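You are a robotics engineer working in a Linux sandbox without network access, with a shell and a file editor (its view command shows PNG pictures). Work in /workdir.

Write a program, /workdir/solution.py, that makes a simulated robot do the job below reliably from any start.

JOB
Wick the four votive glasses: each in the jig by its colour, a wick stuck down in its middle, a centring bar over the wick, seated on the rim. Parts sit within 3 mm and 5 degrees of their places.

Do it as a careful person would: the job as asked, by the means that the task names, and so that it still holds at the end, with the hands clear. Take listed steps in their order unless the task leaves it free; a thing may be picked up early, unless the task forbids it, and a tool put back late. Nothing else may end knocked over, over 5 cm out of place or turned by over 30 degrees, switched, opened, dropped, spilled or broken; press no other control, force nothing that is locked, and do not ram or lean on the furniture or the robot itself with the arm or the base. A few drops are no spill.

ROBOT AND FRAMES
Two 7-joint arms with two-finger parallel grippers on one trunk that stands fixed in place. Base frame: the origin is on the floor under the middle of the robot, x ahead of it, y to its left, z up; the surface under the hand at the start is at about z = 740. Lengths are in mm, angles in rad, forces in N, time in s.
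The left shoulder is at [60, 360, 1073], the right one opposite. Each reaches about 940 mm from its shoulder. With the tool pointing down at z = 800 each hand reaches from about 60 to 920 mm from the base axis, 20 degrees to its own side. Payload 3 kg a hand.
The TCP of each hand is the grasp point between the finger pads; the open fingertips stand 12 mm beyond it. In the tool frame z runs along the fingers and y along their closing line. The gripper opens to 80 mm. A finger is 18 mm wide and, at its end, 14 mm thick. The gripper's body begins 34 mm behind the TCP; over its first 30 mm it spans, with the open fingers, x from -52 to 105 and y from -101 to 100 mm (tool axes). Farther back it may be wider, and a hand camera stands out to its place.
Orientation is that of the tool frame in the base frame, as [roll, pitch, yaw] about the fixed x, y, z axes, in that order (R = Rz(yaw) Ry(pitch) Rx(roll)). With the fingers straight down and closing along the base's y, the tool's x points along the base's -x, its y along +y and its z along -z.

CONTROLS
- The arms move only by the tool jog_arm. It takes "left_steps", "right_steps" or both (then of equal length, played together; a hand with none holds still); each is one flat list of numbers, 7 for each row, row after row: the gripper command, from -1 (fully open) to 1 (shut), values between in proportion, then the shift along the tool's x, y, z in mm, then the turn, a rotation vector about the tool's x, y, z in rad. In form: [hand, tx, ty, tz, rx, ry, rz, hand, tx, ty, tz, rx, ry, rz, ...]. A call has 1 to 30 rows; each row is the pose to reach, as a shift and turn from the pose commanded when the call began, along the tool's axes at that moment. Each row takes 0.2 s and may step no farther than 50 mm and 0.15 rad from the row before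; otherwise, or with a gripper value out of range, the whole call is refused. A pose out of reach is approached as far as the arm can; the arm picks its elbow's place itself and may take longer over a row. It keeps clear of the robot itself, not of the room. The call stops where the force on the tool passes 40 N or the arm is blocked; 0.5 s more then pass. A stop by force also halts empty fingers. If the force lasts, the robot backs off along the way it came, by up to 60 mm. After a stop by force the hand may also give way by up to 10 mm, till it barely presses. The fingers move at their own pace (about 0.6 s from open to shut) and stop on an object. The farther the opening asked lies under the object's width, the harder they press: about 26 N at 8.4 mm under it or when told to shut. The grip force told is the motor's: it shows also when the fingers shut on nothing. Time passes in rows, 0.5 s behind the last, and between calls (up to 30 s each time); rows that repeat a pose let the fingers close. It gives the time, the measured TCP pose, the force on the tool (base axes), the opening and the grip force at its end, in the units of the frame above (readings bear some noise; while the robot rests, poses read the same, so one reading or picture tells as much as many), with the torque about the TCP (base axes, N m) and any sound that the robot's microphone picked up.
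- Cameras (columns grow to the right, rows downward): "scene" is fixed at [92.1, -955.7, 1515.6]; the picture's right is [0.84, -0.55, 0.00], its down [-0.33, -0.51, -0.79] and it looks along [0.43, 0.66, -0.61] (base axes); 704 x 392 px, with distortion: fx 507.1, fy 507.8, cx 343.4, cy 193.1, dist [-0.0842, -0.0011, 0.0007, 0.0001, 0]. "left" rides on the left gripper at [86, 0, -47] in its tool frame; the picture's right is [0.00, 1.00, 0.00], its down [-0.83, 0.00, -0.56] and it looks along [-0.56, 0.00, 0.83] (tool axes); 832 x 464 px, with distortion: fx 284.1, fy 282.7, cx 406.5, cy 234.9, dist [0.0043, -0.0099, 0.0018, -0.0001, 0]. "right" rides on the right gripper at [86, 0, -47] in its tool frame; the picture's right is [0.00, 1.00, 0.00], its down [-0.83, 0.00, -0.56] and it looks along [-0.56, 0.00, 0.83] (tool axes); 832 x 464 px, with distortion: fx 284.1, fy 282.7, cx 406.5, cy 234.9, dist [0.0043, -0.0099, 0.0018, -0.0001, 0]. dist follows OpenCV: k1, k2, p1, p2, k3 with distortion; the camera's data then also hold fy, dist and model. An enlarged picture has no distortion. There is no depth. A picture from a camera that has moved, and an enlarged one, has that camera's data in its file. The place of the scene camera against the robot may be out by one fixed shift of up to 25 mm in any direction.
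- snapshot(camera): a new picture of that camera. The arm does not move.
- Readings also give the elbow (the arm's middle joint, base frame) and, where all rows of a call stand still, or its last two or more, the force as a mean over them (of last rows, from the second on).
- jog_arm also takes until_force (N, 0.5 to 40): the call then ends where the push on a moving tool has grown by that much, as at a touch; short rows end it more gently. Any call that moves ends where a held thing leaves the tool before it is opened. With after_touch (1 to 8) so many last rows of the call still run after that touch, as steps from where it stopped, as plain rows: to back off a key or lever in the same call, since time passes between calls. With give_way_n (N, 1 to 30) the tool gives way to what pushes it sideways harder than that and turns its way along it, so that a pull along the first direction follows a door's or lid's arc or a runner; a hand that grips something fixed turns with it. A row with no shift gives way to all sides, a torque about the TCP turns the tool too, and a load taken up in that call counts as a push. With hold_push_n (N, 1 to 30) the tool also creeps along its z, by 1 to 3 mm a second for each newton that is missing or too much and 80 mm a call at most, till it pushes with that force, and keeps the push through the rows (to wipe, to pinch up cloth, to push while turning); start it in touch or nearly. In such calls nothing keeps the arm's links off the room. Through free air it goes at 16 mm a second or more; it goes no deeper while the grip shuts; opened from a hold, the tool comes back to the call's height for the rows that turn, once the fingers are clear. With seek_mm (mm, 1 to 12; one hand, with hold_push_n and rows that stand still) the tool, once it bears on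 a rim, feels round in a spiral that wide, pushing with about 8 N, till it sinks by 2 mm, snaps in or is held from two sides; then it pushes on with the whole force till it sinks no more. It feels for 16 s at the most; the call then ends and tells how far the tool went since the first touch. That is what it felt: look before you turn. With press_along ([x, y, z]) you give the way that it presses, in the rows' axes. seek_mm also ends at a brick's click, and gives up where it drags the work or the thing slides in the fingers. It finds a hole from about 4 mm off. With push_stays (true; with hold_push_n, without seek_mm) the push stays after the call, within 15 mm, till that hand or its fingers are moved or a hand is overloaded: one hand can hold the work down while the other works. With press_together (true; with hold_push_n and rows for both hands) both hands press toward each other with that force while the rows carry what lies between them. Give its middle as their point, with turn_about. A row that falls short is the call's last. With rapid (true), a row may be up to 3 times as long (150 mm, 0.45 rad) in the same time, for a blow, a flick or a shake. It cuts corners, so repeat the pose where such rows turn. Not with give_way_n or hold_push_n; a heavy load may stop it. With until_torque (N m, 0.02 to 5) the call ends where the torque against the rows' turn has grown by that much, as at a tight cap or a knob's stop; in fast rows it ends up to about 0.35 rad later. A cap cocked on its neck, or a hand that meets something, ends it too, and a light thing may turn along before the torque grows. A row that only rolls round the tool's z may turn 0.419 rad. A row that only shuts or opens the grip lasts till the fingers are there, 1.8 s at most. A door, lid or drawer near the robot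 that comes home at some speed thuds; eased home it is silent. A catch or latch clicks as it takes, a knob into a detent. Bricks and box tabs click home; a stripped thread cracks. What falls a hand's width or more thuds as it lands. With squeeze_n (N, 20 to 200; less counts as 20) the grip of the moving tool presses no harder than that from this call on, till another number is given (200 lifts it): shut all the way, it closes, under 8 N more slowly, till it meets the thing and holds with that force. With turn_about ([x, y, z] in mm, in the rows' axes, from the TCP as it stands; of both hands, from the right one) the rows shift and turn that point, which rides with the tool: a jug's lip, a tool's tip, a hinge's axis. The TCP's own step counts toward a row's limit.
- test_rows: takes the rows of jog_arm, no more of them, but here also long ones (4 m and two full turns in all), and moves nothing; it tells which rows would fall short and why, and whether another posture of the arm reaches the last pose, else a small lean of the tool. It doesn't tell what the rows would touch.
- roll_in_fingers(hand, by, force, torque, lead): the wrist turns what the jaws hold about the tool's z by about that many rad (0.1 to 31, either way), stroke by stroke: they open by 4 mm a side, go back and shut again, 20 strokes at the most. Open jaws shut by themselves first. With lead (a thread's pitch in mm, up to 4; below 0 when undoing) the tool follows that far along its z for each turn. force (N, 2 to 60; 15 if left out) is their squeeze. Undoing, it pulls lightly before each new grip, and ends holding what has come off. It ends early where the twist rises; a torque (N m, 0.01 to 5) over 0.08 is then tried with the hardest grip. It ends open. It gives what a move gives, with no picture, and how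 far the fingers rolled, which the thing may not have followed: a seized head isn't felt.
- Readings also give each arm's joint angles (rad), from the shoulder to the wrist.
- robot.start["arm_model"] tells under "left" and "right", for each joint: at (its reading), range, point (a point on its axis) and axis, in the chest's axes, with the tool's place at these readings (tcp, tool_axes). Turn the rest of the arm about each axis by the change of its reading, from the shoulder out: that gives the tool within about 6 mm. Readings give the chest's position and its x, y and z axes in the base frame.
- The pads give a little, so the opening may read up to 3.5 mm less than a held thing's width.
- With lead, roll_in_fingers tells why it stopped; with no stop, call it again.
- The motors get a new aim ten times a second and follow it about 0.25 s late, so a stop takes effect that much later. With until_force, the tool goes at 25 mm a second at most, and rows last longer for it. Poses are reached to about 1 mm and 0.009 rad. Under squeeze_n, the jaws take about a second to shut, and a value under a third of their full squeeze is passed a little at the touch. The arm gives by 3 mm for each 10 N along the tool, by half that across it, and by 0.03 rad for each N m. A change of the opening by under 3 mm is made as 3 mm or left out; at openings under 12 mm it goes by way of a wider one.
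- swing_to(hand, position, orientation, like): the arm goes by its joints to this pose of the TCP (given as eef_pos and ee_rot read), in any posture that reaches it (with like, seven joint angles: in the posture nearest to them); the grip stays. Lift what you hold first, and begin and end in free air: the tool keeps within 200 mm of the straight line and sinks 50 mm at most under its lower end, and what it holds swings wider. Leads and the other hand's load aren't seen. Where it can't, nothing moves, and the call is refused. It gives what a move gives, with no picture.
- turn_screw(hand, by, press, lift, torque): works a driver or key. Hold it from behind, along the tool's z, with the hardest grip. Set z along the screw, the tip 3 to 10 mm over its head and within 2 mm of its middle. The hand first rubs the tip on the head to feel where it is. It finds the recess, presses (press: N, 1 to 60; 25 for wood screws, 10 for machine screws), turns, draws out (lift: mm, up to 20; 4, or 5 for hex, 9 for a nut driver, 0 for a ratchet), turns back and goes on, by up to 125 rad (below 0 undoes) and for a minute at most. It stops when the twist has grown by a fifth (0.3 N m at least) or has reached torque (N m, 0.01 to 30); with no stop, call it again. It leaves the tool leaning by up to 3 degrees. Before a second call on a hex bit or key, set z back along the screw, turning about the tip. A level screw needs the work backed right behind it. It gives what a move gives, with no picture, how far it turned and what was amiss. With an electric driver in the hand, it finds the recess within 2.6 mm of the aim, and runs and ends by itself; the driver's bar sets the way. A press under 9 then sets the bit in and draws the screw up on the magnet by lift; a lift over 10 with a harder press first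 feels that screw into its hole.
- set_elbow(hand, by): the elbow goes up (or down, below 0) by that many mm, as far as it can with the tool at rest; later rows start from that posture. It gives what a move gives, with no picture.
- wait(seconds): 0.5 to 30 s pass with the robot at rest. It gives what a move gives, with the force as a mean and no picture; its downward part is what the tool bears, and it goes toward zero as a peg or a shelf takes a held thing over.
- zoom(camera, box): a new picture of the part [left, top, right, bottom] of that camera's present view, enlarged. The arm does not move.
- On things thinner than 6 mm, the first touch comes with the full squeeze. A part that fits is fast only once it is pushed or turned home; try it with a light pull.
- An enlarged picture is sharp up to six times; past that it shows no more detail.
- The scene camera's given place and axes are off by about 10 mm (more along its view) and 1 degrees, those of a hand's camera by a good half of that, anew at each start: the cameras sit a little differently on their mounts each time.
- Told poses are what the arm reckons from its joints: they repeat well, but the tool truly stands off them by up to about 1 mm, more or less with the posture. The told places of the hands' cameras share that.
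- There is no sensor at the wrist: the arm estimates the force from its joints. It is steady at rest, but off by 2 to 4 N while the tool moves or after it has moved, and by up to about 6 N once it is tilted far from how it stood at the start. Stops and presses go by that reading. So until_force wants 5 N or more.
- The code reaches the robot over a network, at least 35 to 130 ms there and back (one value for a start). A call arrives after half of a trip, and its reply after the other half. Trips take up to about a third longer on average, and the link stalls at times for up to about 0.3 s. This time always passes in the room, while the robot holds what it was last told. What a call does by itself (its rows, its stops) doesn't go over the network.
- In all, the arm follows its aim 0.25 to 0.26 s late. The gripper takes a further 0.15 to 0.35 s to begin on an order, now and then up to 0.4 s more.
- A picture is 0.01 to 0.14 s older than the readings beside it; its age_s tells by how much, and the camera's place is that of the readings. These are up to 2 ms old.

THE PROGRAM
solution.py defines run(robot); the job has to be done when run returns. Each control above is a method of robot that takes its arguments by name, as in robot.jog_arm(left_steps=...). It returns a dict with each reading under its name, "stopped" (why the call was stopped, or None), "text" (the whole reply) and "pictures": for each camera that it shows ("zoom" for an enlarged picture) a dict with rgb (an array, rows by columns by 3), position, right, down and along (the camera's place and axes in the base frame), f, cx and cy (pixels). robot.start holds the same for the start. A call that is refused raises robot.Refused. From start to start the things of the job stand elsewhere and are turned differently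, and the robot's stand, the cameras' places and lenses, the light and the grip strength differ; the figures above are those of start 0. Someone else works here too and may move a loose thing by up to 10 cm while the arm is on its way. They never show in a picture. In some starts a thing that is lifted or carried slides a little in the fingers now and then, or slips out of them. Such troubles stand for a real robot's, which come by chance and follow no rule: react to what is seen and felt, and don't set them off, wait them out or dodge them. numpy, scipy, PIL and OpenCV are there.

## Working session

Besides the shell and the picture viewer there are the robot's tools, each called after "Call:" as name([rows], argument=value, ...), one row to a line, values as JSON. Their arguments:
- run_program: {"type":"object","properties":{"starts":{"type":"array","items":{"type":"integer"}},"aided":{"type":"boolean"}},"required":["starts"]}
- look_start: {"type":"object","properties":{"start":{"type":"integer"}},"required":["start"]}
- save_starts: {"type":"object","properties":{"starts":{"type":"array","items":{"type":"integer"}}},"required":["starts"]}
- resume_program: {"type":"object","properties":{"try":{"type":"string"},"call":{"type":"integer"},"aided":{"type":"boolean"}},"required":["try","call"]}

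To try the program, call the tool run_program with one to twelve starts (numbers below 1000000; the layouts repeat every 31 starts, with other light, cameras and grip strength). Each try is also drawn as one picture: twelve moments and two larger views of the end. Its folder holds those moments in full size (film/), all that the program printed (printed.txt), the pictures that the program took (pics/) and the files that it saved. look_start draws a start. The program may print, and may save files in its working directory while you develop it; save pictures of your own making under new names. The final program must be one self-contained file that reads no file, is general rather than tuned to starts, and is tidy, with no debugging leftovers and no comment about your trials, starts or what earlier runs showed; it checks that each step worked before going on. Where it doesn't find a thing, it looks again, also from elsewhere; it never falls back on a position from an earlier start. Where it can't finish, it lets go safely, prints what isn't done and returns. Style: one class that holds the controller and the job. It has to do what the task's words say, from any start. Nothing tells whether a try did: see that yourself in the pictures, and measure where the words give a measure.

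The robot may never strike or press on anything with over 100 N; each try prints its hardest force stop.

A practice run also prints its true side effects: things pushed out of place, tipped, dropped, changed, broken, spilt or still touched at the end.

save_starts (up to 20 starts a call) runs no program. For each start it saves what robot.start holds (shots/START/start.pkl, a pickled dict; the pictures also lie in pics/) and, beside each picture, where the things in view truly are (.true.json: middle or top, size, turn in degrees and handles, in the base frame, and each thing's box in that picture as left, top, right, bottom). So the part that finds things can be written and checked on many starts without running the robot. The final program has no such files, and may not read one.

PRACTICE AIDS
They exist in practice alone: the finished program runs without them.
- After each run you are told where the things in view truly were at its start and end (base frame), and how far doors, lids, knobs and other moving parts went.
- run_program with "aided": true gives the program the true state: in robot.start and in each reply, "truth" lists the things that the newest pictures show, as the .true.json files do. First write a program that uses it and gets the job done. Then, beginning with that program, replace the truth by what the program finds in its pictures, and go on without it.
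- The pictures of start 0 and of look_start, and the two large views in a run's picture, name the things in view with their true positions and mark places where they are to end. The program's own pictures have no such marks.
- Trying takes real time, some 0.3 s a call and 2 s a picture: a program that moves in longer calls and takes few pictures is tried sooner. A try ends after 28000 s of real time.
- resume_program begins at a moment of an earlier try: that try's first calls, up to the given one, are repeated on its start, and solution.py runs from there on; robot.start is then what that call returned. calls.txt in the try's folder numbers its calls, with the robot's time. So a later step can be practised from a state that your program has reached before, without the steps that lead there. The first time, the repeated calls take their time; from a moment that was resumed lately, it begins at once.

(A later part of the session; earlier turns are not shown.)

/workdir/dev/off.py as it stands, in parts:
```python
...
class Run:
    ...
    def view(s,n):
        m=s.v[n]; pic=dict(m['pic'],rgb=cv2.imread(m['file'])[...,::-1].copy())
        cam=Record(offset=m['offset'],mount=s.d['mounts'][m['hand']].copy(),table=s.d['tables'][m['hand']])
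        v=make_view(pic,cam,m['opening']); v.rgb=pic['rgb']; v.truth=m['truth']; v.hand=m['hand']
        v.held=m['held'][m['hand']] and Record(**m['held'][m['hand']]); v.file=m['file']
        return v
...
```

Call:
run_program(starts=[508,450,451,452,453,454,455,456,457], aided=true)

```text
start 508: the program ran to its end; ended at 377 s after 245 calls; force stops 0; side effects: none; picture: runs/033_start508/film.png
truly, at the start (base frame, mm): green votive glass middle [631.0, 218.0, 771.0], turned -119.0 degrees; votive wick middle [586.0, -340.0, 790.0], turned -101.0 degrees; centring bar middle [611.0, -553.0, 748.0], turned -77.0 degrees; pink votive glass middle [444.0, 213.0, 771.0], turned -38.0 degrees; votive wick middle [639.0, -350.0, 790.0], turned -101.0 degrees; centring bar middle [674.0, -486.0, 748.0], turned 47.0 degrees; blue votive glass middle [789.0, 311.0, 771.0], turned 165.0 degrees; votive wick middle [692.0, -360.0, 790.0], turned -101.0 degrees; centring bar middle [746.0, -517.0, 748.0], turned -116.0 degrees; yellow votive glass middle [805.0, 105.0, 771.0], turned 65.0 degrees; votive wick middle [745.0, -370.0, 790.0], turned -101.0 degrees; centring bar middle [898.0, -533.0, 748.0], turned -167.0 degrees; release board middle [665.0, -355.0, 742.0], turned -101.0 degrees
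truly, at the end (base frame, mm): green votive glass middle [671.0, 22.0, 779.0], turned -139.0 degrees; votive wick middle [532.0, 18.0, 786.0], turned -58.0 degrees; centring bar middle [671.0, -145.0, 814.0], turned 0.0 degrees; pink votive glass middle [671.0, -61.0, 779.0], turned -48.0 degrees; votive wick middle [533.0, -83.0, 786.0], turned -67.0 degrees; centring bar middle [671.0, -61.0, 814.0], turned 0.0 degrees; blue votive glass middle [671.0, -145.0, 779.0], turned 116.0 degrees; votive wick middle [532.0, -183.0, 786.0], turned -78.0 degrees; centring bar middle [671.0, -229.0, 814.0], turned -180.0 degrees; yellow votive glass middle [671.0, -229.0, 779.0], turned 24.0 degrees; votive wick middle [493.0, -263.0, 786.0], turned -87.0 degrees; centring bar middle [671.0, 22.0, 814.0], turned 0.0 degrees; release board middle [665.0, -355.0, 742.0], turned -101.0 degrees; leaflet middle [956.0, -193.0, 873.0], turned -89.0 degrees
Not done: yellow wick stuck down, blue wick stuck down, pink wick stuck down, green wick stuck down.

start 450: the program ran to its end; ended at 850 s after 549 calls; force stops 0; side effects: none; picture: runs/033_start450/film.png
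truly, at the start (base frame, mm): green votive glass middle [688.0, 45.0, 771.0], turned -127.0 degrees; votive wick middle [653.0, -448.0, 790.0], turned -91.0 degrees; centring bar middle [548.0, -625.0, 748.0], turned 53.0 degrees; pink votive glass middle [487.0, -99.0, 771.0], turned 77.0 degrees; votive wick middle [707.0, -449.0, 790.0], turned -91.0 degrees; centring bar middle [626.0, -619.0, 748.0], turned -107.0 degrees; blue votive glass middle [529.0, 111.0, 771.0], turned -58.0 degrees; votive wick middle [761.0, -450.0, 790.0], turned -91.0 degrees; centring bar middle [712.0, -633.0, 748.0], turned -87.0 degrees; yellow votive glass middle [783.0, -113.0, 771.0], turned 57.0 degrees; votive wick middle [815.0, -451.0, 790.0], turned -91.0 degrees; centring bar middle [798.0, -599.0, 748.0], turned 124.0 degrees; release board middle [733.0, -450.0, 742.0], turned -91.0 degrees
truly, at the end (base frame, mm): green votive glass middle [621.0, -77.0, 779.0], turned -137.0 degrees; votive wick middle [648.0, -358.0, 808.0], turned -85.0 degrees; centring bar middle [548.0, -625.0, 748.0], turned 53.0 degrees; pink votive glass middle [621.0, -160.0, 779.0], turned 67.0 degrees; votive wick middle [628.0, -167.0, 800.0], turned -76.0 degrees; centring bar middle [626.0, -619.0, 748.0], turned -107.0 degrees; blue votive glass middle [621.0, -245.0, 779.0], turned -98.0 degrees; votive wick middle [724.0, -180.0, 746.0], turned -91.0 degrees; centring bar middle [712.0, -633.0, 748.0], turned -87.0 degrees; yellow votive glass middle [621.0, -329.0, 779.0], turned 47.0 degrees; votive wick middle [482.0, -323.0, 786.0], turned -91.0 degrees; centring bar middle [798.0, -599.0, 748.0], turned 124.0 degrees; release board middle [733.0, -449.0, 742.0], turned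 -91.0 degrees
Trying again: dropped wick 1.
Trying again: dropped wick 2.
Trying again: dropped wick 3.
Trying again: dropped wick 4.
Trying again: no wick was found within reach.
Trying again: no wick was found within reach.
Trying again: no wick was found within reach.
Not done: yellow wick stuck down, yellow bar on the rim, blue wick stuck down, blue bar on the rim, pink wick stuck down, pink bar on the rim, green wick stuck down, green bar on the rim.

start 451: the program ran to its end; ended at 376 s after 232 calls; force stops 0; side effects: none; picture: runs/033_start451/film.png
truly, at the start (base frame, mm): green votive glass middle [818.0, 175.0, 771.0], turned 45.0 degrees; votive wick middle [612.0, -411.0, 790.0], turned -93.0 degrees; centring bar middle [473.0, -453.0, 748.0], turned -30.0 degrees; pink votive glass middle [528.0, -18.0, 771.0], turned 157.0 degrees; votive wick middle [666.0, -414.0, 790.0], turned -93.0 degrees; centring bar middle [635.0, -584.0, 748.0], turned -65.0 degrees; blue votive glass middle [518.0, 133.0, 771.0], turned -158.0 degrees; votive wick middle [720.0, -417.0, 790.0], turned -93.0 degrees; centring bar middle [657.0, -506.0, 748.0], turned -25.0 degrees; yellow votive glass middle [829.0, 17.0, 771.0], turned 18.0 degrees; votive wick middle [774.0, -420.0, 790.0], turned -93.0 degrees; centring bar middle [757.0, -624.0, 748.0], turned -13.0 degrees; release board middle [692.0, -415.0, 742.0], turned -93.0 degrees
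truly, at the end (base frame, mm): green votive glass middle [671.0, -27.0, 779.0], turned 25.0 degrees; votive wick middle [612.0, -411.0, 790.0], turned -93.0 degrees; centring bar middle [576.0, -145.0, 748.0], turned 84.0 degrees; pink votive glass middle [670.0, -112.0, 779.0], turned 140.0 degrees; votive wick middle [666.0, -414.0, 790.0], turned -93.0 degrees; centring bar middle [619.0, -528.0, 749.0], turned -29.0 degrees; blue votive glass middle [670.0, -195.0, 779.0], turned 151.0 degrees; votive wick middle [720.0, -417.0, 790.0], turned -93.0 degrees; centring bar middle [657.0, -504.0, 748.0], turned -25.0 degrees; yellow votive glass middle [671.0, -279.0, 779.0], turned 28.0 degrees; votive wick middle [774.0, -420.0, 790.0], turned -93.0 degrees; centring bar middle [719.0, -350.0, 748.0], turned -8.0 degrees; release board middle [692.0, -415.0, 742.0], turned -93.0 degrees; leaflet middle [980.0, -255.0, 873.0], turned -85.0 degrees
Trying again: a glass is no longer where it was seen.
Trying again: dropped bar 1.
Trying again: dropped bar 2.
Trying again: dropped bar 3.
Trying again: a bar is no longer where it was seen.
Trying again: a bar is no longer where it was seen.
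Trying again: a bar is no longer where it was seen.
Giving up: a bar is no longer where it was seen.
Not done: yellow wick stuck down, yellow bar on the rim, blue wick stuck down, blue bar on the rim, pink wick stuck down, pink bar on the rim, green wick stuck down, green bar on the rim.

start 452: the program ran to its end; ended at 315 s after 194 calls; force stops 0; side effects: none; picture: runs/033_start452/film.png
truly, at the start (base frame, mm): green votive glass middle [768.0, 107.0, 771.0], turned 43.0 degrees; votive wick middle [723.0, -437.0, 790.0], turned -105.0 degrees; centring bar middle [561.0, -638.0, 748.0], turned -4.0 degrees; pink votive glass middle [470.0, 59.0, 771.0], turned 171.0 degrees; votive wick middle [775.0, -451.0, 790.0], turned -105.0 degrees; centring bar middle [589.0, -561.0, 748.0], turned -109.0 degrees; blue votive glass middle [645.0, 199.0, 771.0], turned 170.0 degrees; votive wick middle [827.0, -466.0, 790.0], turned -105.0 degrees; centring bar middle [621.0, -458.0, 748.0], turned -81.0 degrees; yellow votive glass middle [788.0, -41.0, 771.0], turned 95.0 degrees; votive wick middle [879.0, -480.0, 790.0], turned -105.0 degrees; centring bar middle [821.0, -702.0, 748.0], turned -28.0 degrees; leaflet middle [964.0, -126.0, 873.0], turned -89.0 degrees; release board middle [800.0, -458.0, 742.0], turned -105.0 degrees
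truly, at the end (base frame, mm): green votive glass middle [671.0, -77.0, 779.0], turned 33.0 degrees; votive wick middle [723.0, -437.0, 790.0], turned -105.0 degrees; centring bar middle [608.0, -487.0, 748.0], turned -77.0 degrees; pink votive glass middle [671.0, -161.0, 779.0], turned 151.0 degrees; votive wick middle [775.0, -451.0, 790.0], turned -105.0 degrees; centring bar middle [532.0, -255.0, 749.0], turned 135.0 degrees; blue votive glass middle [670.0, -245.0, 779.0], turned 120.0 degrees; votive wick middle [827.0, -466.0, 790.0], turned -105.0 degrees; centring bar middle [622.0, -456.0, 748.0], turned -80.0 degrees; yellow votive glass middle [671.0, -329.0, 779.0], turned 85.0 degrees; votive wick middle [879.0, -480.0, 790.0], turned -105.0 degrees; centring bar middle [821.0, -702.0, 748.0], turned -28.0 degrees; release board middle [800.0, -458.0, 742.0], turned -105.0 degrees; leaflet middle [964.0, -126.0, 873.0], turned -89.0 degrees
Trying again: dropped bar 1.
Trying again: dropped bar 2.
Trying again: a bar is no longer where it was seen.
Trying again: a bar is no longer where it was seen.
Trying again: a bar is no longer where it was seen.
Giving up: a bar is no longer where it was seen.
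Not done: yellow wick stuck down, yellow bar on the rim, blue wick stuck down, blue bar on the rim, pink wick stuck down, pink bar on the rim, green wick stuck down, green bar on the rim.

start 453: the program ran to its end; ended at 735 s after 491 calls; force stops 0; side effects: none; picture: runs/033_start453/film.png
truly, at the start (base frame, mm): green votive glass middle [741.0, 220.0, 771.0], turned -64.0 degrees; votive wick middle [679.0, -405.0, 790.0], turned -77.0 degrees; centring bar middle [470.0, -425.0, 748.0], turned 23.0 degrees; pink votive glass middle [476.0, 30.0, 771.0], turned -152.0 degrees; votive wick middle [731.0, -392.0, 790.0], turned -77.0 degrees; centring bar middle [545.0, -527.0, 748.0], turned -71.0 degrees; blue votive glass middle [548.0, 207.0, 771.0], turned -39.0 degrees; votive wick middle [784.0, -380.0, 790.0], turned -77.0 degrees; centring bar middle [719.0, -510.0, 748.0], turned -68.0 degrees; yellow votive glass middle [723.0, 43.0, 771.0], turned 12.0 degrees; votive wick middle [837.0, -368.0, 790.0], turned -77.0 degrees; centring bar middle [883.0, -566.0, 748.0], turned -70.0 degrees; release board middle [757.0, -386.0, 742.0], turned -77.0 degrees; leaflet middle [935.0, -47.0, 873.0], turned -86.0 degrees
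truly, at the end (base frame, mm): green votive glass middle [621.0, -26.0, 779.0], turned -84.0 degrees; votive wick middle [621.0, -28.0, 800.0], turned -56.0 degrees; centring bar middle [470.0, -425.0, 748.0], turned 23.0 degrees; pink votive glass middle [620.0, -110.0, 779.0], turned -173.0 degrees; votive wick middle [719.0, -172.0, 746.0], turned -95.0 degrees; centring bar middle [545.0, -527.0, 748.0], turned -71.0 degrees; blue votive glass middle [619.0, -195.0, 779.0], turned -90.0 degrees; votive wick middle [719.0, -99.0, 746.0], turned -96.0 degrees; centring bar middle [719.0, -510.0, 748.0], turned -68.0 degrees; yellow votive glass middle [620.0, -279.0, 779.0], turned -8.0 degrees; votive wick middle [639.0, -20.0, 801.0], turned 36.0 degrees; centring bar middle [461.0, -314.0, 748.0], turned -180.0 degrees; tin lid middle [680.0, -946.0, 746.0], turned -90.0 degrees
Trying again: dropped wick 1.
Trying again: dropped wick 2.
Trying again: dropped wick 3.
Trying again: dropped wick 4.
Trying again: no wick was found within reach.
Trying again: no wick was found within reach.
Trying again: no wick was found within reach.
Giving up: no wick was found within reach.
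Not done: yellow wick stuck down, yellow bar on the rim, blue wick stuck down, blue bar on the rim, pink wick stuck down, pink bar on the rim, green wick stuck down, green bar on the rim.

start 454: the program ran to its end; ended at 694 s after 469 calls; force stops 0; side effects: none; picture: runs/033_start454/film.png
truly, at the start (base frame, mm): green votive glass middle [800.0, 133.0, 771.0], turned 122.0 degrees; votive wick middle [504.0, -532.0, 790.0], turned -76.0 degrees; centring bar middle [480.0, -634.0, 748.0], turned 98.0 degrees; pink votive glass middle [478.0, -164.0, 771.0], turned 43.0 degrees; votive wick middle [556.0, -519.0, 790.0], turned -76.0 degrees; centring bar middle [750.0, -529.0, 748.0], turned -97.0 degrees; blue votive glass middle [541.0, 135.0, 771.0], turned 18.0 degrees; votive wick middle [608.0, -505.0, 790.0], turned -76.0 degrees; centring bar middle [616.0, -679.0, 748.0], turned -95.0 degrees; yellow votive glass middle [759.0, -55.0, 771.0], turned 9.0 degrees; votive wick middle [661.0, -492.0, 790.0], turned -76.0 degrees; centring bar middle [825.0, -623.0, 748.0], turned -120.0 degrees; release board middle [581.0, -512.0, 742.0], turned -76.0 degrees
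truly, at the end (base frame, mm): green votive glass middle [621.0, -127.0, 779.0], turned 102.0 degrees; votive wick middle [547.0, -151.0, 757.0], turned -98.0 degrees; centring bar middle [480.0, -634.0, 748.0], turned 98.0 degrees; pink votive glass middle [620.0, -211.0, 779.0], turned 33.0 degrees; votive wick middle [599.0, -252.0, 808.0], turned -47.0 degrees; centring bar middle [750.0, -529.0, 748.0], turned -97.0 degrees; blue votive glass middle [621.0, -295.0, 779.0], turned -32.0 degrees; votive wick middle [620.0, -291.0, 800.0], turned -45.0 degrees; centring bar middle [616.0, -679.0, 748.0], turned -95.0 degrees; yellow votive glass middle [621.0, -379.0, 779.0], turned -1.0 degrees; votive wick middle [656.0, -411.0, 768.0], turned -47.0 degrees; centring bar middle [825.0, -623.0, 748.0], turned -120.0 degrees; release board middle [581.0, -512.0, 742.0], turned -76.0 degrees
Trying again: dropped wick 1.
Trying again: dropped wick 2.
Trying again: dropped wick 3.
Trying again: dropped wick 4.
Trying again: no wick was found within reach.
Trying again: no wick was found within reach.
Trying again: no wick was found within reach.
Giving up: no wick was found within reach.
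Not done: yellow wick stuck down, yellow bar on the rim, blue wick stuck down, blue bar on the rim, pink wick stuck down, pink bar on the rim, green wick stuck down, green bar on the rim.

start 455: the program ran to its end; ended at 915 s after 620 calls; force stops 0; side effects: none; picture: runs/033_start455/film.png
truly, at the start (base frame, mm): green votive glass middle [691.0, 216.0, 771.0], turned -8.0 degrees; votive wick middle [675.0, -331.0, 790.0], turned -93.0 degrees; centring bar middle [557.0, -407.0, 748.0], turned 115.0 degrees; pink votive glass middle [573.0, 133.0, 771.0], turned 143.0 degrees; votive wick middle [729.0, -334.0, 790.0], turned -93.0 degrees; centring bar middle [629.0, -593.0, 748.0], turned 13.0 degrees; blue votive glass middle [459.0, 246.0, 771.0], turned 40.0 degrees; votive wick middle [783.0, -338.0, 790.0], turned -93.0 degrees; centring bar middle [805.0, -500.0, 748.0], turned -123.0 degrees; yellow votive glass middle [698.0, 106.0, 771.0], turned 66.0 degrees; votive wick middle [837.0, -341.0, 790.0], turned -93.0 degrees; centring bar middle [727.0, -597.0, 748.0], turned -10.0 degrees; leaflet middle [890.0, -61.0, 873.0], turned -89.0 degrees; release board middle [755.0, -336.0, 742.0], turned -93.0 degrees
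truly, at the end (base frame, mm): green votive glass middle [621.0, 23.0, 779.0], turned -28.0 degrees; votive wick middle [650.0, -174.0, 808.0], turned -79.0 degrees; centring bar middle [557.0, -407.0, 748.0], turned 115.0 degrees; pink votive glass middle [621.0, -62.0, 779.0], turned 133.0 degrees; votive wick middle [483.0, -183.0, 786.0], turned -64.0 degrees; centring bar middle [629.0, -593.0, 748.0], turned 13.0 degrees; blue votive glass middle [621.0, -145.0, 779.0], turned 19.0 degrees; votive wick middle [675.0, 26.0, 756.0], turned -22.0 degrees; centring bar middle [805.0, -500.0, 748.0], turned -123.0 degrees; yellow votive glass middle [621.0, -229.0, 779.0], turned 66.0 degrees; votive wick middle [483.0, -284.0, 786.0], turned -83.0 degrees; centring bar middle [727.0, -597.0, 748.0], turned -10.0 degrees; release board middle [754.0, -336.0, 742.0], turned -93.0 degrees
Trying again: dropped wick 1.
Trying again: dropped wick 2.
Trying again: dropped wick 3.
Trying again: dropped wick 4.
Trying again: a wick is no longer where it was seen.
Trying again: a wick is no longer where it was seen.
Trying again: a wick is no longer where it was seen.
Trying again: no wick was found within reach.
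Not done: yellow wick stuck down, yellow bar on the rim, blue wick stuck down, blue bar on the rim, pink wick stuck down, pink bar on the rim, green wick stuck down, green bar on the rim.

start 456: the program ran to its end; ended at 824 s after 532 calls; force stops 0; side effects: none; picture: runs/033_start456/film.png
truly, at the start (base frame, mm): green votive glass middle [789.0, 242.0, 771.0], turned -10.0 degrees; votive wick middle [708.0, -419.0, 790.0], turned -84.0 degrees; centring bar middle [562.0, -411.0, 748.0], turned -173.0 degrees; pink votive glass middle [533.0, 64.0, 771.0], turned -66.0 degrees; votive wick middle [762.0, -413.0, 790.0], turned -84.0 degrees; centring bar middle [507.0, -553.0, 748.0], turned -57.0 degrees; blue votive glass middle [573.0, 154.0, 771.0], turned -29.0 degrees; votive wick middle [816.0, -407.0, 790.0], turned -84.0 degrees; centring bar middle [811.0, -528.0, 748.0], turned -97.0 degrees; yellow votive glass middle [762.0, 36.0, 771.0], turned 161.0 degrees; votive wick middle [869.0, -401.0, 790.0], turned -84.0 degrees; centring bar middle [672.0, -508.0, 748.0], turned -122.0 degrees; release board middle [788.0, -410.0, 742.0], turned -84.0 degrees
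truly, at the end (base frame, mm): green votive glass middle [621.0, -27.0, 779.0], turned -30.0 degrees; votive wick middle [709.0, -418.0, 790.0], turned -84.0 degrees; centring bar middle [570.0, -245.0, 771.0], turned -54.0 degrees; pink votive glass middle [620.0, -111.0, 779.0], turned -76.0 degrees; votive wick middle [762.0, -413.0, 790.0], turned -84.0 degrees; centring bar middle [556.0, -333.0, 748.0], turned -33.0 degrees; blue votive glass middle [621.0, -195.0, 779.0], turned -79.0 degrees; votive wick middle [816.0, -407.0, 790.0], turned -84.0 degrees; centring bar middle [621.0, -26.0, 814.0], turned 180.0 degrees; yellow votive glass middle [621.0, -279.0, 779.0], turned 151.0 degrees; votive wick middle [870.0, -401.0, 790.0], turned -84.0 degrees; centring bar middle [691.0, -474.0, 752.0], turned -105.0 degrees; release board middle [788.0, -410.0, 742.0], turned -84.0 degrees
Trying again: dropped bar 1.
Trying again: dropped bar 2.
Trying again: dropped bar 3.
Trying again: dropped bar 4.
Trying again: a bar is no longer where it was seen.
Trying again: a bar is no longer where it was seen.
Trying again: a bar is no longer where it was seen.
Giving up: a bar is no longer where it was seen.
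Not done: yellow wick stuck down, yellow bar on the rim, blue wick stuck down, blue bar on the rim, pink wick stuck down, pink bar on the rim, green wick stuck down.

start 457: the program ran to its end; ended at 730 s after 436 calls; force stops 0; side effects: none; picture: runs/033_start457/film.png
truly, at the start (base frame, mm): green votive glass middle [684.0, 254.0, 771.0], turned 45.0 degrees; votive wick middle [629.0, -353.0, 790.0], turned -87.0 degrees; centring bar middle [514.0, -364.0, 748.0], turned -95.0 degrees; pink votive glass middle [519.0, 44.0, 771.0], turned 148.0 degrees; votive wick middle [683.0, -351.0, 790.0], turned -87.0 degrees; centring bar middle [641.0, -536.0, 748.0], turned -112.0 degrees; blue votive glass middle [460.0, 306.0, 771.0], turned -12.0 degrees; votive wick middle [737.0, -348.0, 790.0], turned -87.0 degrees; centring bar middle [718.0, -444.0, 748.0], turned -94.0 degrees; yellow votive glass middle [768.0, 163.0, 771.0], turned -73.0 degrees; votive wick middle [791.0, -346.0, 790.0], turned -87.0 degrees; centring bar middle [791.0, -503.0, 748.0], turned 48.0 degrees; release board middle [709.0, -350.0, 742.0], turned -87.0 degrees; leaflet middle [970.0, -21.0, 873.0], turned -91.0 degrees
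truly, at the end (base frame, mm): green votive glass middle [671.0, 23.0, 779.0], turned 25.0 degrees; votive wick middle [629.0, -353.0, 790.0], turned -87.0 degrees; centring bar middle [671.0, -145.0, 814.0], turned 0.0 degrees; pink votive glass middle [671.0, -61.0, 779.0], turned 128.0 degrees; votive wick middle [682.0, -353.0, 790.0], turned -91.0 degrees; centring bar middle [672.0, -321.0, 753.0], turned 142.0 degrees; blue votive glass middle [671.0, -145.0, 779.0], turned -62.0 degrees; votive wick middle [737.0, -348.0, 790.0], turned -87.0 degrees; centring bar middle [671.0, -60.0, 814.0], turned -180.0 degrees; yellow votive glass middle [671.0, -229.0, 779.0], turned -122.0 degrees; votive wick middle [791.0, -346.0, 790.0], turned -87.0 degrees; centring bar middle [671.0, 23.0, 814.0], turned 0.0 degrees; release board middle [709.0, -350.0, 742.0], turned -87.0 degrees; leaflet middle [970.0, -21.0, 873.0], turned -91.0 degrees
Trying again: a glass is no longer where it was seen.
Trying again: dropped bar 1.
Trying again: dropped bar 2.
Trying again: dropped bar 3.
Trying again: dropped bar 4.
Trying again: a bar is no longer where it was seen.
Trying again: a bar is no longer where it was seen.
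Trying again: a bar is no longer where it was seen.
Giving up: a bar is no longer where it was seen.
Not done: yellow wick stuck down, yellow bar on the rim, blue wick stuck down, pink wick stuck down, green wick stuck down.
```

```bash
cd /workdir; for s in 450 451 452 453 454 455 456 457; do echo == $s; grep -h "DROP\|LANDED\|END" runs/033_start$s/log.txt | cut -c1-260; done
```

```text
== 450
[114 181.6s r214] DROP wick 5 [ 645.8  -368.47  904.87]
[118 186.5s r221] LANDED [648.0, -358.0, 808.0] tilt 0; [707.0, -449.0, 790.0] tilt 0; [761.0, -450.0, 790.0] tilt 0; [815.0, -451.0, 790.0] tilt 0;
[173 268.9s r318] DROP wick 8 [ 640.28 -161.32  904.5 ]
[178 276.6s r329] LANDED [648.0, -358.0, 808.0] tilt 0; [623.0, -162.0, 800.0] tilt 0; [761.0, -450.0, 790.0] tilt 0; [815.0, -451.0, 790.0] tilt 0;
[231 359.4s r415] DROP wick 5 [ 698.3  -281.91  864.03]
[235 364.3s r422] LANDED [648.0, -358.0, 808.0] tilt 0; [623.0, -162.0, 800.0] tilt 0; [695.0, -271.0, 786.0] tilt 0; [815.0, -452.0, 790.0] tilt 0;
[288 443.0s r511] DROP wick 5 [ 666.15 -195.23  902.11]
[292 447.9s r518] LANDED [648.0, -358.0, 808.0] tilt 0; [623.0, -162.0, 800.0] tilt 0; [724.0, -180.0, 746.0] tilt 95; [815.0, -452.0, 790.0] tilt 0;
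[549 850.0s r915] END 8 real 915 cpu 50
== 451
[139 229.7s r276] DROP bar 8 [ 721.27 -373.09  866.23]
[144 235.8s r286] LANDED [473.0, -453.0, 748.0] tilt 0; [635.0, -584.0, 748.0] tilt 0; [657.0, -506.0, 748.0] tilt 0; [719.0, -350.0, 748.0] tilt 0;
[158 258.6s r313] DROP bar 8 [ 599.35 -182.63  842.45]
[163 264.8s r322] LANDED [576.0, -145.0, 748.0] tilt 180; [635.0, -584.0, 748.0] tilt 0; [657.0, -506.0, 748.0] tilt 0; [719.0, -350.0, 748.0] tilt 0;
[177 289.3s r348] DROP bar 4 [ 637.64 -543.4   839.01]
[181 293.9s r354] LANDED [576.0, -145.0, 748.0] tilt 180; [619.0, -528.0, 749.0] tilt 90; [657.0, -504.0, 748.0] tilt 0; [719.0, -350.0, 748.0] tilt 0;
[232 375.8s r448] END 8 real 448 cpu 38
== 452
[123 200.1s r243] DROP bar 5 [ 586.86 -507.17  792.43]
[127 205.0s r250] LANDED [608.0, -487.0, 748.0] tilt 0; [588.0, -561.0, 748.0] tilt 0; [622.0, -456.0, 748.0] tilt 0; [821.0, -702.0, 748.0] tilt 0;
[139 225.6s r277] DROP bar 8 [ 632.48 -300.45  844.95]
[144 231.7s r287] LANDED [608.0, -487.0, 748.0] tilt 0; [532.0, -255.0, 749.0] tilt 90; [622.0, -456.0, 748.0] tilt 0; [821.0, -702.0, 748.0] tilt 0;
[194 315.4s r378] END 8 real 378 cpu 25
== 453
[137 214.2s r265] DROP wick 10 [628.43 -69.25 905.78]
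[142 222.1s r276] LANDED [621.0, -28.0, 800.0] tilt 0; [731.0, -392.0, 790.0] tilt 0; [784.0, -380.0, 790.0] tilt 0; [837.0, -368.0, 790.0] tilt 0;
[198 311.2s r368] DROP wick 6 [ 670.44 -193.22  894.53]
[202 316.1s r374] LANDED [621.0, -28.0, 800.0] tilt 0; [719.0, -172.0, 746.0] tilt 95; [784.0, -380.0, 790.0] tilt 0; [837.0, -368.0, 790.0] tilt 0;
[255 394.0s r461] DROP wick 8 [ 658.23 -107.86  906.38]
[260 399.9s r468] LANDED [621.0, -28.0, 800.0] tilt 0; [719.0, -172.0, 746.0] tilt 95; [659.0, -98.0, 808.0] tilt 0; [837.0, -368.0, 790.0] tilt 0;
[314 481.5s r551] DROP wick 10 [622.07 -26.91 907.  ]
[319 487.7s r558] LANDED [621.0, -28.0, 800.0] tilt 0; [719.0, -172.0, 746.0] tilt 95; [719.0, -99.0, 746.0] tilt 95; [639.0, -20.0, 801.0] tilt 11;
[491 734.6s r797] END 4 real 797 cpu 47
== 454
[121 188.0s r222] DROP wick 10 [ 608.49 -168.45  904.46]
[126 194.5s r231] LANDED [547.0, -151.0, 757.0] tilt 110; [556.0, -518.0, 790.0] tilt 0; [608.0, -505.0, 790.0] tilt 0; [661.0, -492.0, 790.0] tilt 0;
[180 276.8s r330] DROP wick 8 [ 598.34 -260.06  906.42]
[185 284.1s r338] LANDED [547.0, -151.0, 757.0] tilt 110; [599.0, -252.0, 808.0] tilt 0; [608.0, -505.0, 790.0] tilt 0; [661.0, -492.0, 790.0] tilt 0;
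[237 360.0s r421] DROP wick 8 [ 615.03 -296.87  903.8 ]
[242 366.9s r429] LANDED [547.0, -151.0, 757.0] tilt 110; [599.0, -252.0, 808.0] tilt 0; [620.0, -291.0, 800.0] tilt 0; [661.0, -492.0, 790.0] tilt 0;
[294 442.8s r513] DROP wick 4 [ 656.48 -452.97  893.92]
[298 447.3s r519] LANDED [547.0, -151.0, 757.0] tilt 110; [599.0, -252.0, 808.0] tilt 0; [620.0, -291.0, 800.0] tilt 0; [656.0, -411.0, 768.0] tilt 65;
[469 694.0s r758] END 4 real 758 cpu 43
== 455
[107 162.9s r194] DROP wick 6 [ 654.65 -201.4   903.57]
[111 167.9s r201] LANDED [650.0, -174.0, 808.0] tilt 0; [728.0, -334.0, 790.0] tilt 0; [782.0, -338.0, 790.0] tilt 0; [836.0, -341.0, 790.0] tilt 0;
[166 246.8s r298] DROP wick 5 [ 681.77 -179.72  889.36]
[170 251.5s r305] LANDED [650.0, -174.0, 808.0] tilt 0; [674.0, -155.0, 786.0] tilt 0; [782.0, -338.0, 790.0] tilt 0; [836.0, -341.0, 790.0] tilt 0;
[225 331.5s r391] DROP wick 5 [ 729.76 -221.78  897.57]
[229 336.2s r398] LANDED [650.0, -174.0, 808.0] tilt 0; [674.0, -155.0, 786.0] tilt 0; [723.0, -206.0, 786.0] tilt 0; [836.0, -341.0, 790.0] tilt 0;
[284 416.8s r488] DROP wick 9 [637.73 -16.61 904.77]
[289 422.8s r496] LANDED [650.0, -174.0, 808.0] tilt 0; [674.0, -155.0, 786.0] tilt 0; [640.0, -20.0, 808.0] tilt 0; [836.0, -341.0, 790.0] tilt 0;
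[620 914.7s r959] END 8 real 959 cpu 52
== 456
[121 185.5s r217] DROP bar 8 [ 594.79 -198.34  845.1 ]
[126 191.3s r226] LANDED [570.0, -245.0, 771.0] tilt 90; [507.0, -553.0, 748.0] tilt 0; [811.0, -528.0, 748.0] tilt 0; [672.0, -508.0, 748.0] tilt 0;
[181 276.2s r329] DROP bar 7 [ 558.04 -315.32  842.72]
[186 281.8s r337] LANDED [570.0, -245.0, 771.0] tilt 90; [556.0, -333.0, 748.0] tilt 0; [811.0, -528.0, 748.0] tilt 0; [672.0, -508.0, 748.0] tilt 0;
[239 364.1s r431] DROP bar 5 [ 667.1  -466.38  860.84]
[243 368.8s r438] LANDED [570.0, -245.0, 771.0] tilt 90; [556.0, -333.0, 748.0] tilt 0; [811.0, -528.0, 748.0] tilt 0; [691.0, -474.0, 752.0] tilt 91;
[297 453.1s r531] DROP bar 4 [ 810.73 -528.67  837.18]
[301 457.9s r537] LANDED [570.0, -245.0, 771.0] tilt 90; [556.0, -333.0, 748.0] tilt 0; [811.0, -527.0, 748.0] tilt 0; [691.0, -474.0, 752.0] tilt 91;
[532 824.1s r898] END 9 real 897 cpu 90
== 457
[165 279.0s r333] DROP bar 8 [ 652.38 -324.4   870.97]
[170 285.0s r342] LANDED [514.0, -364.0, 748.0] tilt 0; [672.0, -321.0, 753.0] tilt 90; [718.0, -444.0, 748.0] tilt 0; [791.0, -503.0, 748.0] tilt 0;
[225 374.3s r439] DROP bar 5 [ 773.56 -424.71  859.27]
[229 380.7s r447] LANDED [514.0, -364.0, 748.0] tilt 0; [672.0, -321.0, 753.0] tilt 90; [718.0, -444.0, 748.0] tilt 0; [773.0, -425.0, 748.0] tilt 0;
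[283 470.9s r542] DROP bar 6 [ 550.65 -274.71  803.1 ]
[287 475.9s r548] LANDED [550.0, -277.0, 748.0] tilt 0; [672.0, -321.0, 753.0] tilt 90; [718.0, -444.0, 748.0] tilt 0; [773.0, -425.0, 748.0] tilt 0;
[341 567.4s r632] DROP bar 4 [ 762.61 -433.79  856.04]
[345 572.5s r637] LANDED [550.0, -277.0, 748.0] tilt 0; [672.0, -321.0, 753.0] tilt 90; [718.0, -444.0, 748.0] tilt 0; [774.0, -425.0, 748.0] tilt 0;
[436 729.8s r805] END 11 real 805 cpu 73
```

```bash
cd /workdir; for s in 451 452 456 457; do grep -h "fit sight bar" runs/033_start$s/log.txt | sed "s/^/$s /" | cut -c1-170; done; grep -h "fit sight bar" runs/03[01]_*/log.txt runs/02[5-9]*/log.txt | grep -o "sup [0-9.]*" | sort | uniq -c | tr '\n' ' '; cat dev/tile.py
```

```text
451 [138 227.1s r273]  fit sight bar x [ 0.77  0.58 -0.03] p [ 757.12 -624.63  740.  ] tilt 0.0 yaw -13.5 sup 0.90 ERR [ 0.12 -0.63  0.  ] truetilt 0 dyaw -0.5
451 [157 256.0s r311]  fit sight bar x [ 0.31  0.42 -0.  ] p [ 472.65 -453.88  740.  ] tilt 0.0 yaw -30.2 sup 0.90 ERR [-0.35 -0.88  0.  ] truetilt 0 dyaw -0.2
451 [176 286.7s r346]  fit sight bar x [0.89 0.34 0.  ] p [ 634.84 -584.61  740.  ] tilt 0.0 yaw -64.6 sup 0.88 ERR [-0.16 -0.61  0.  ] truetilt 0 dyaw 0.4
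451 [192 311.9s r375]  fit sight bar x [-0.21 -2.71 -0.01] p [ 576.1  -147.18  740.  ] tilt 0.0 yaw 83.5 sup 0.41 ERR [ 0.1  -2.18  0.  ] truetilt 180 dyaw -0.5
451 [205 332.7s r398]  fit sight bar x [ 0.08  0.59 -0.  ] p [ 576.38 -147.45  740.  ] tilt 0.0 yaw 83.7 sup 0.43 ERR [ 0.38 -2.45  0.  ] truetilt 180 dyaw -0.3
451 [218 353.4s r422]  fit sight bar x [-0.13  0.03  0.01] p [ 576.14 -148.    740.  ] tilt 0.0 yaw 84.3 sup 0.36 ERR [ 0.14 -3.    0.  ] truetilt 180 dyaw 0.3
451 [231 374.5s r447]  fit sight bar x [0.11 0.63 0.01] p [ 576.27 -147.33  740.  ] tilt 0.0 yaw 83.9 sup 0.40 ERR [ 0.27 -2.33  0.  ] truetilt 180 dyaw -0.1
452 [122 197.3s r240]  fit sight bar x [-0.09  0.31  0.  ] p [ 561.46 -638.42  740.  ] tilt 0.0 yaw -3.5 sup 0.91 ERR [ 0.46 -0.42  0.  ] truetilt 0 dyaw 0.5
452 [138 223.0s r275]  fit sight bar x [-0.87 -0.59  0.01] p [ 587.86 -561.71  740.  ] tilt 0.0 yaw 71.3 sup 0.89 ERR [-0.14 -0.71  0.  ] truetilt 0 dyaw 0.3
452 [157 254.1s r311]  fit sight bar x [ 1.31 -0.16  0.1 ] p [ 532.63 -256.2   740.  ] tilt 0.0 yaw -43.1 sup 0.23 ERR [ 0.63 -1.2  -1.  ] truetilt 90 dyaw 1.9
452 [169 274.0s r333]  fit sight bar x [ 1.12 -1.36 -0.01] p [ 529.61 -259.48  740.  ] tilt 0.0 yaw -45.1 sup 0.37 ERR [-2.39 -4.48 -1.  ] truetilt 90 dyaw -0.1
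452 [181 293.8s r357]  fit sight bar x [ 1.27 -1.16 -0.  ] p [ 529.52 -259.17  740.  ] tilt 0.0 yaw -44.9 sup 0.36 ERR [-2.48 -4.17 -1.  ] truetilt 90 dyaw 0.1
452 [193 313.9s r377]  fit sight bar x [ 1.17 -1.38 -0.01] p [ 529.56 -259.47  740.  ] tilt 0.0 yaw -45.1 sup 0.35 ERR [-2.44 -4.47 -1.  ] truetilt 90 dyaw -0.1
456 [120 183.1s r214]  fit sight bar x [ 0.7   0.46 -0.  ] p [ 561.93 -412.29  740.  ] tilt 0.0 yaw 7.2 sup 0.86 ERR [-0.07 -1.29  0.  ] truetilt 0 dyaw 0.2
456 [180 273.7s r327]  fit sight bar x [-0.04  0.35  0.  ] p [ 506.75 -553.43  740.  ] tilt 0.0 yaw -56.8 sup 0.94 ERR [-0.25 -0.43  0.  ] truetilt 0 dyaw 0.2
456 [238 361.7s r429]  fit sight bar x [0.45 0.82 0.  ] p [ 671.36 -508.43  740.  ] tilt 0.0 yaw 58.3 sup 0.87 ERR [-0.64 -0.43  0.  ] truetilt 0 dyaw 0.3
456 [296 450.6s r529]  fit sight bar x [0.42 1.39 0.01] p [ 810.75 -528.63  740.  ] tilt 0.0 yaw 82.7 sup 0.83 ERR [-0.25 -0.63  0.  ] truetilt 0 dyaw -0.3
456 [354 542.4s r618]  fit sight bar x [-0.16 -0.47  0.  ] p [ 810.   -528.81  740.  ] tilt 0.0 yaw 82.6 sup 0.85 ERR [-1.   -1.81  0.  ] truetilt 0 dyaw -0.4
456 [364 559.3s r641]  fit sight bar x [-0.57 -0.31 -0.  ] p [620.96 -26.7  806.  ] tilt 0.0 yaw -0.5 sup 0.93 ERR [-0.04 -0.7   0.  ] truetilt 0 dyaw -0.5
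456 [367 563.9s r645]  fit sight bar x [-3.44 -7.82 -0.01] p [ 688.06 -482.99  740.  ] tilt 0.0 yaw 72.9 sup 0.28 ERR [-2.94 -8.99 -4.  ] truetilt 91 dyaw -2.1
456 [421 646.1s r725]  fit sight bar x [-7.12 -7.13  0.09] p [ 687.64 -483.09  740.  ] tilt 0.0 yaw 74.8 sup 0.31 ERR [-3.36 -9.09 -4.  ] truetilt 91 dyaw -0.2
456 [477 735.9s r813]  fit sight bar x [-4.9  -0.32  0.08] p [ 690.   -475.75  740.  ] tilt 0.0 yaw 74.8 sup 0.26 ERR [-1.   -1.75 -4.  ] truetilt 91 dyaw -0.2
456 [531 822.8s r897]  fit sight bar x [-6.28 -7.52  0.08] p [ 687.78 -483.05  740.  ] tilt 0.0 yaw 74.8 sup 0.29 ERR [-3.22 -9.05 -4.  ] truetilt 91 dyaw -0.2
457 [164 276.4s r331]  fit sight bar x [ 0.12  0.33 -0.  ] p [ 641.15 -535.89  740.  ] tilt 0.0 yaw 68.1 sup 0.94 ERR [0.15 0.11 0.  ] truetilt 0 dyaw 0.1
457 [224 371.7s r437]  fit sight bar x [0.04 0.26 0.  ] p [ 791.4  -502.14  740.  ] tilt 0.0 yaw 48.2 sup 0.93 ERR [0.4  0.86 0.  ] truetilt 0 dyaw 0.2
457 [282 468.3s r540]  fit sight bar x [-0.23  0.05  0.  ] p [ 514.55 -363.82  740.  ] tilt 0.0 yaw 85.2 sup 0.94 ERR [0.55 0.18 0.  ] truetilt 0 dyaw 0.2
457 [340 564.8s r630]  fit sight bar x [-0.24  0.12 -0.  ] p [ 773.2  -424.49  740.  ] tilt 0.0 yaw 41.5 sup 0.89 ERR [0.2  0.51 0.  ] truetilt 0 dyaw -0.5
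457 [357 592.1s r657]  fit sight bar x [0.07 0.32 0.  ] p [ 774.   -424.01  740.  ] tilt 0.0 yaw 43.1 sup 0.90 ERR [0.   0.99 0.  ] truetilt 0 dyaw 0.1
457 [366 607.2s r676]  fit sight bar x [ 0.12 -0.41  0.  ] p [672.11  23.07 806.  ] tilt 0.0 yaw 0.2 sup 0.95 ERR [1.11 0.07 0.  ] truetilt 0 dyaw 0.2
457 [369 614.1s r682]  fit sight bar x [0.06 0.3  0.01] p [ 717.68 -443.56  740.  ] tilt 0.0 yaw 86.0 sup 0.94 ERR [-0.32  0.44  0.  ] truetilt 0 dyaw -0.0
457 [378 629.4s r701]  fit sight bar x [-0.21 -0.23 -0.01] p [671.26 -60.33 806.  ] tilt 0.0 yaw -0.1 sup 0.86 ERR [ 0.26 -0.33  0.  ] truetilt 0 dyaw -0.1
457 [381 635.2s r707]  fit sight bar x [ 0.2  -0.66  0.  ] p [ 549.98 -277.59  740.  ] tilt 0.0 yaw -73.0 sup 0.93 ERR [-0.02 -0.59  0.  ] truetilt 0 dyaw -0.0
457 [391 651.1s r729]  fit sight bar x [0.13 0.01 0.  ] p [ 671.83 -144.49  806.  ] tilt 0.0 yaw 0.1 sup 0.90 ERR [0.83 0.51 0.  ] truetilt 0 dyaw 0.1
457 [394 656.8s r735]  fit sight bar x [-4.7   7.16 -0.03] p [ 665.78 -315.04  744.  ] tilt 0.0 yaw -40.8 sup 0.23 ERR [-6.22  5.96 -1.  ] truetilt 90 dyaw -2.8
457 [408 680.2s r757]  fit sight bar x [-6.22 -3.25 -0.01] p [ 668.76 -324.    744.  ] tilt 0.0 yaw -38.2 sup 0.27 ERR [-3.24 -3.   -1.  ] truetilt 90 dyaw -0.2
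457 [421 704.0s r780]  fit sight bar x [-4.44  9.85  0.01] p [ 665.41 -313.64  744.  ] tilt 0.0 yaw -37.6 sup 0.28 ERR [-6.59  7.36 -1.  ] truetilt 90 dyaw 0.4
457 [435 728.4s r804]  fit sight bar x [-1.98  1.74 -0.  ] p [ 672.91 -318.91  744.  ] tilt 0.0 yaw -37.6 sup 0.20 ERR [ 0.91  2.09 -1.  ] truetilt 90 dyaw 0.4
      1 sup 0.06       1 sup 0.69       1 sup 0.71       2 sup 0.72       2 sup 0.73       2 sup 0.74       2 sup 0.75       5 sup 0.76       3 sup 0.77       4 sup 0.78      10 sup 0.79       8 sup 0.80       3 sup 0.81      13 sup 0.82      17 sup 0.83      12 sup 0.84      19 sup 0.85       9 sup 0.86      19 sup 0.87      20 sup 0.88      18 sup 0.89      26 sup 0.90      15 sup 0.91      20 sup 0.92      15 sup 0.93       8 sup 0.94       4 sup 0.95       2 sup 0.96       1 sup 0.97       2 sup 0.98 import sys,cv2,numpy as np
out=sys.argv[1]; cols=int(sys.argv[2]); W=int(sys.argv[3]); fs=sys.argv[4:]
ims=[]
for f in fs:
    im=cv2.imread(f); H=int(W*464/832)
    im=cv2.resize(im,(W,H),interpolation=cv2.INTER_AREA); cv2.putText(im,f.split('/')[-1][:-4],(3,14),0,0.45,(0,0,255),1); ims.append(im)
while len(ims)%cols: ims.append(np.zeros_like(ims[0]))
cv2.imwrite(out,np.vstack([np.hstack(ims[i:i+cols]) for i in range(0,len(ims),cols)]),[cv2.IMWRITE_JPEG_QUALITY,92])
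```

```bash
cd /workdir; cat > dev/v_tb.py <<'E'
exec(open('dev/off.py').read())
L=[(451,176),(451,192),(452,157),(452,169),(456,367),(457,394)]
ims=[]
for s,n in L:
    v=Run(33,s).view(n); im=v.rgb[...,::-1]; h,w=im.shape[:2]; im=cv2.resize(im,(int(w*400/h),400)); c=np.zeros((400,440,3),np.uint8); im=im[:,:440]; c[:,:im.shape[1]]=im; ims.append(c)
cv2.imwrite('/tmp/tb.jpg',np.vstack([np.hstack(ims[:3]),np.hstack(ims[3:])]))
E
python3 dev/v_tb.py
```

```text
(no output)
```

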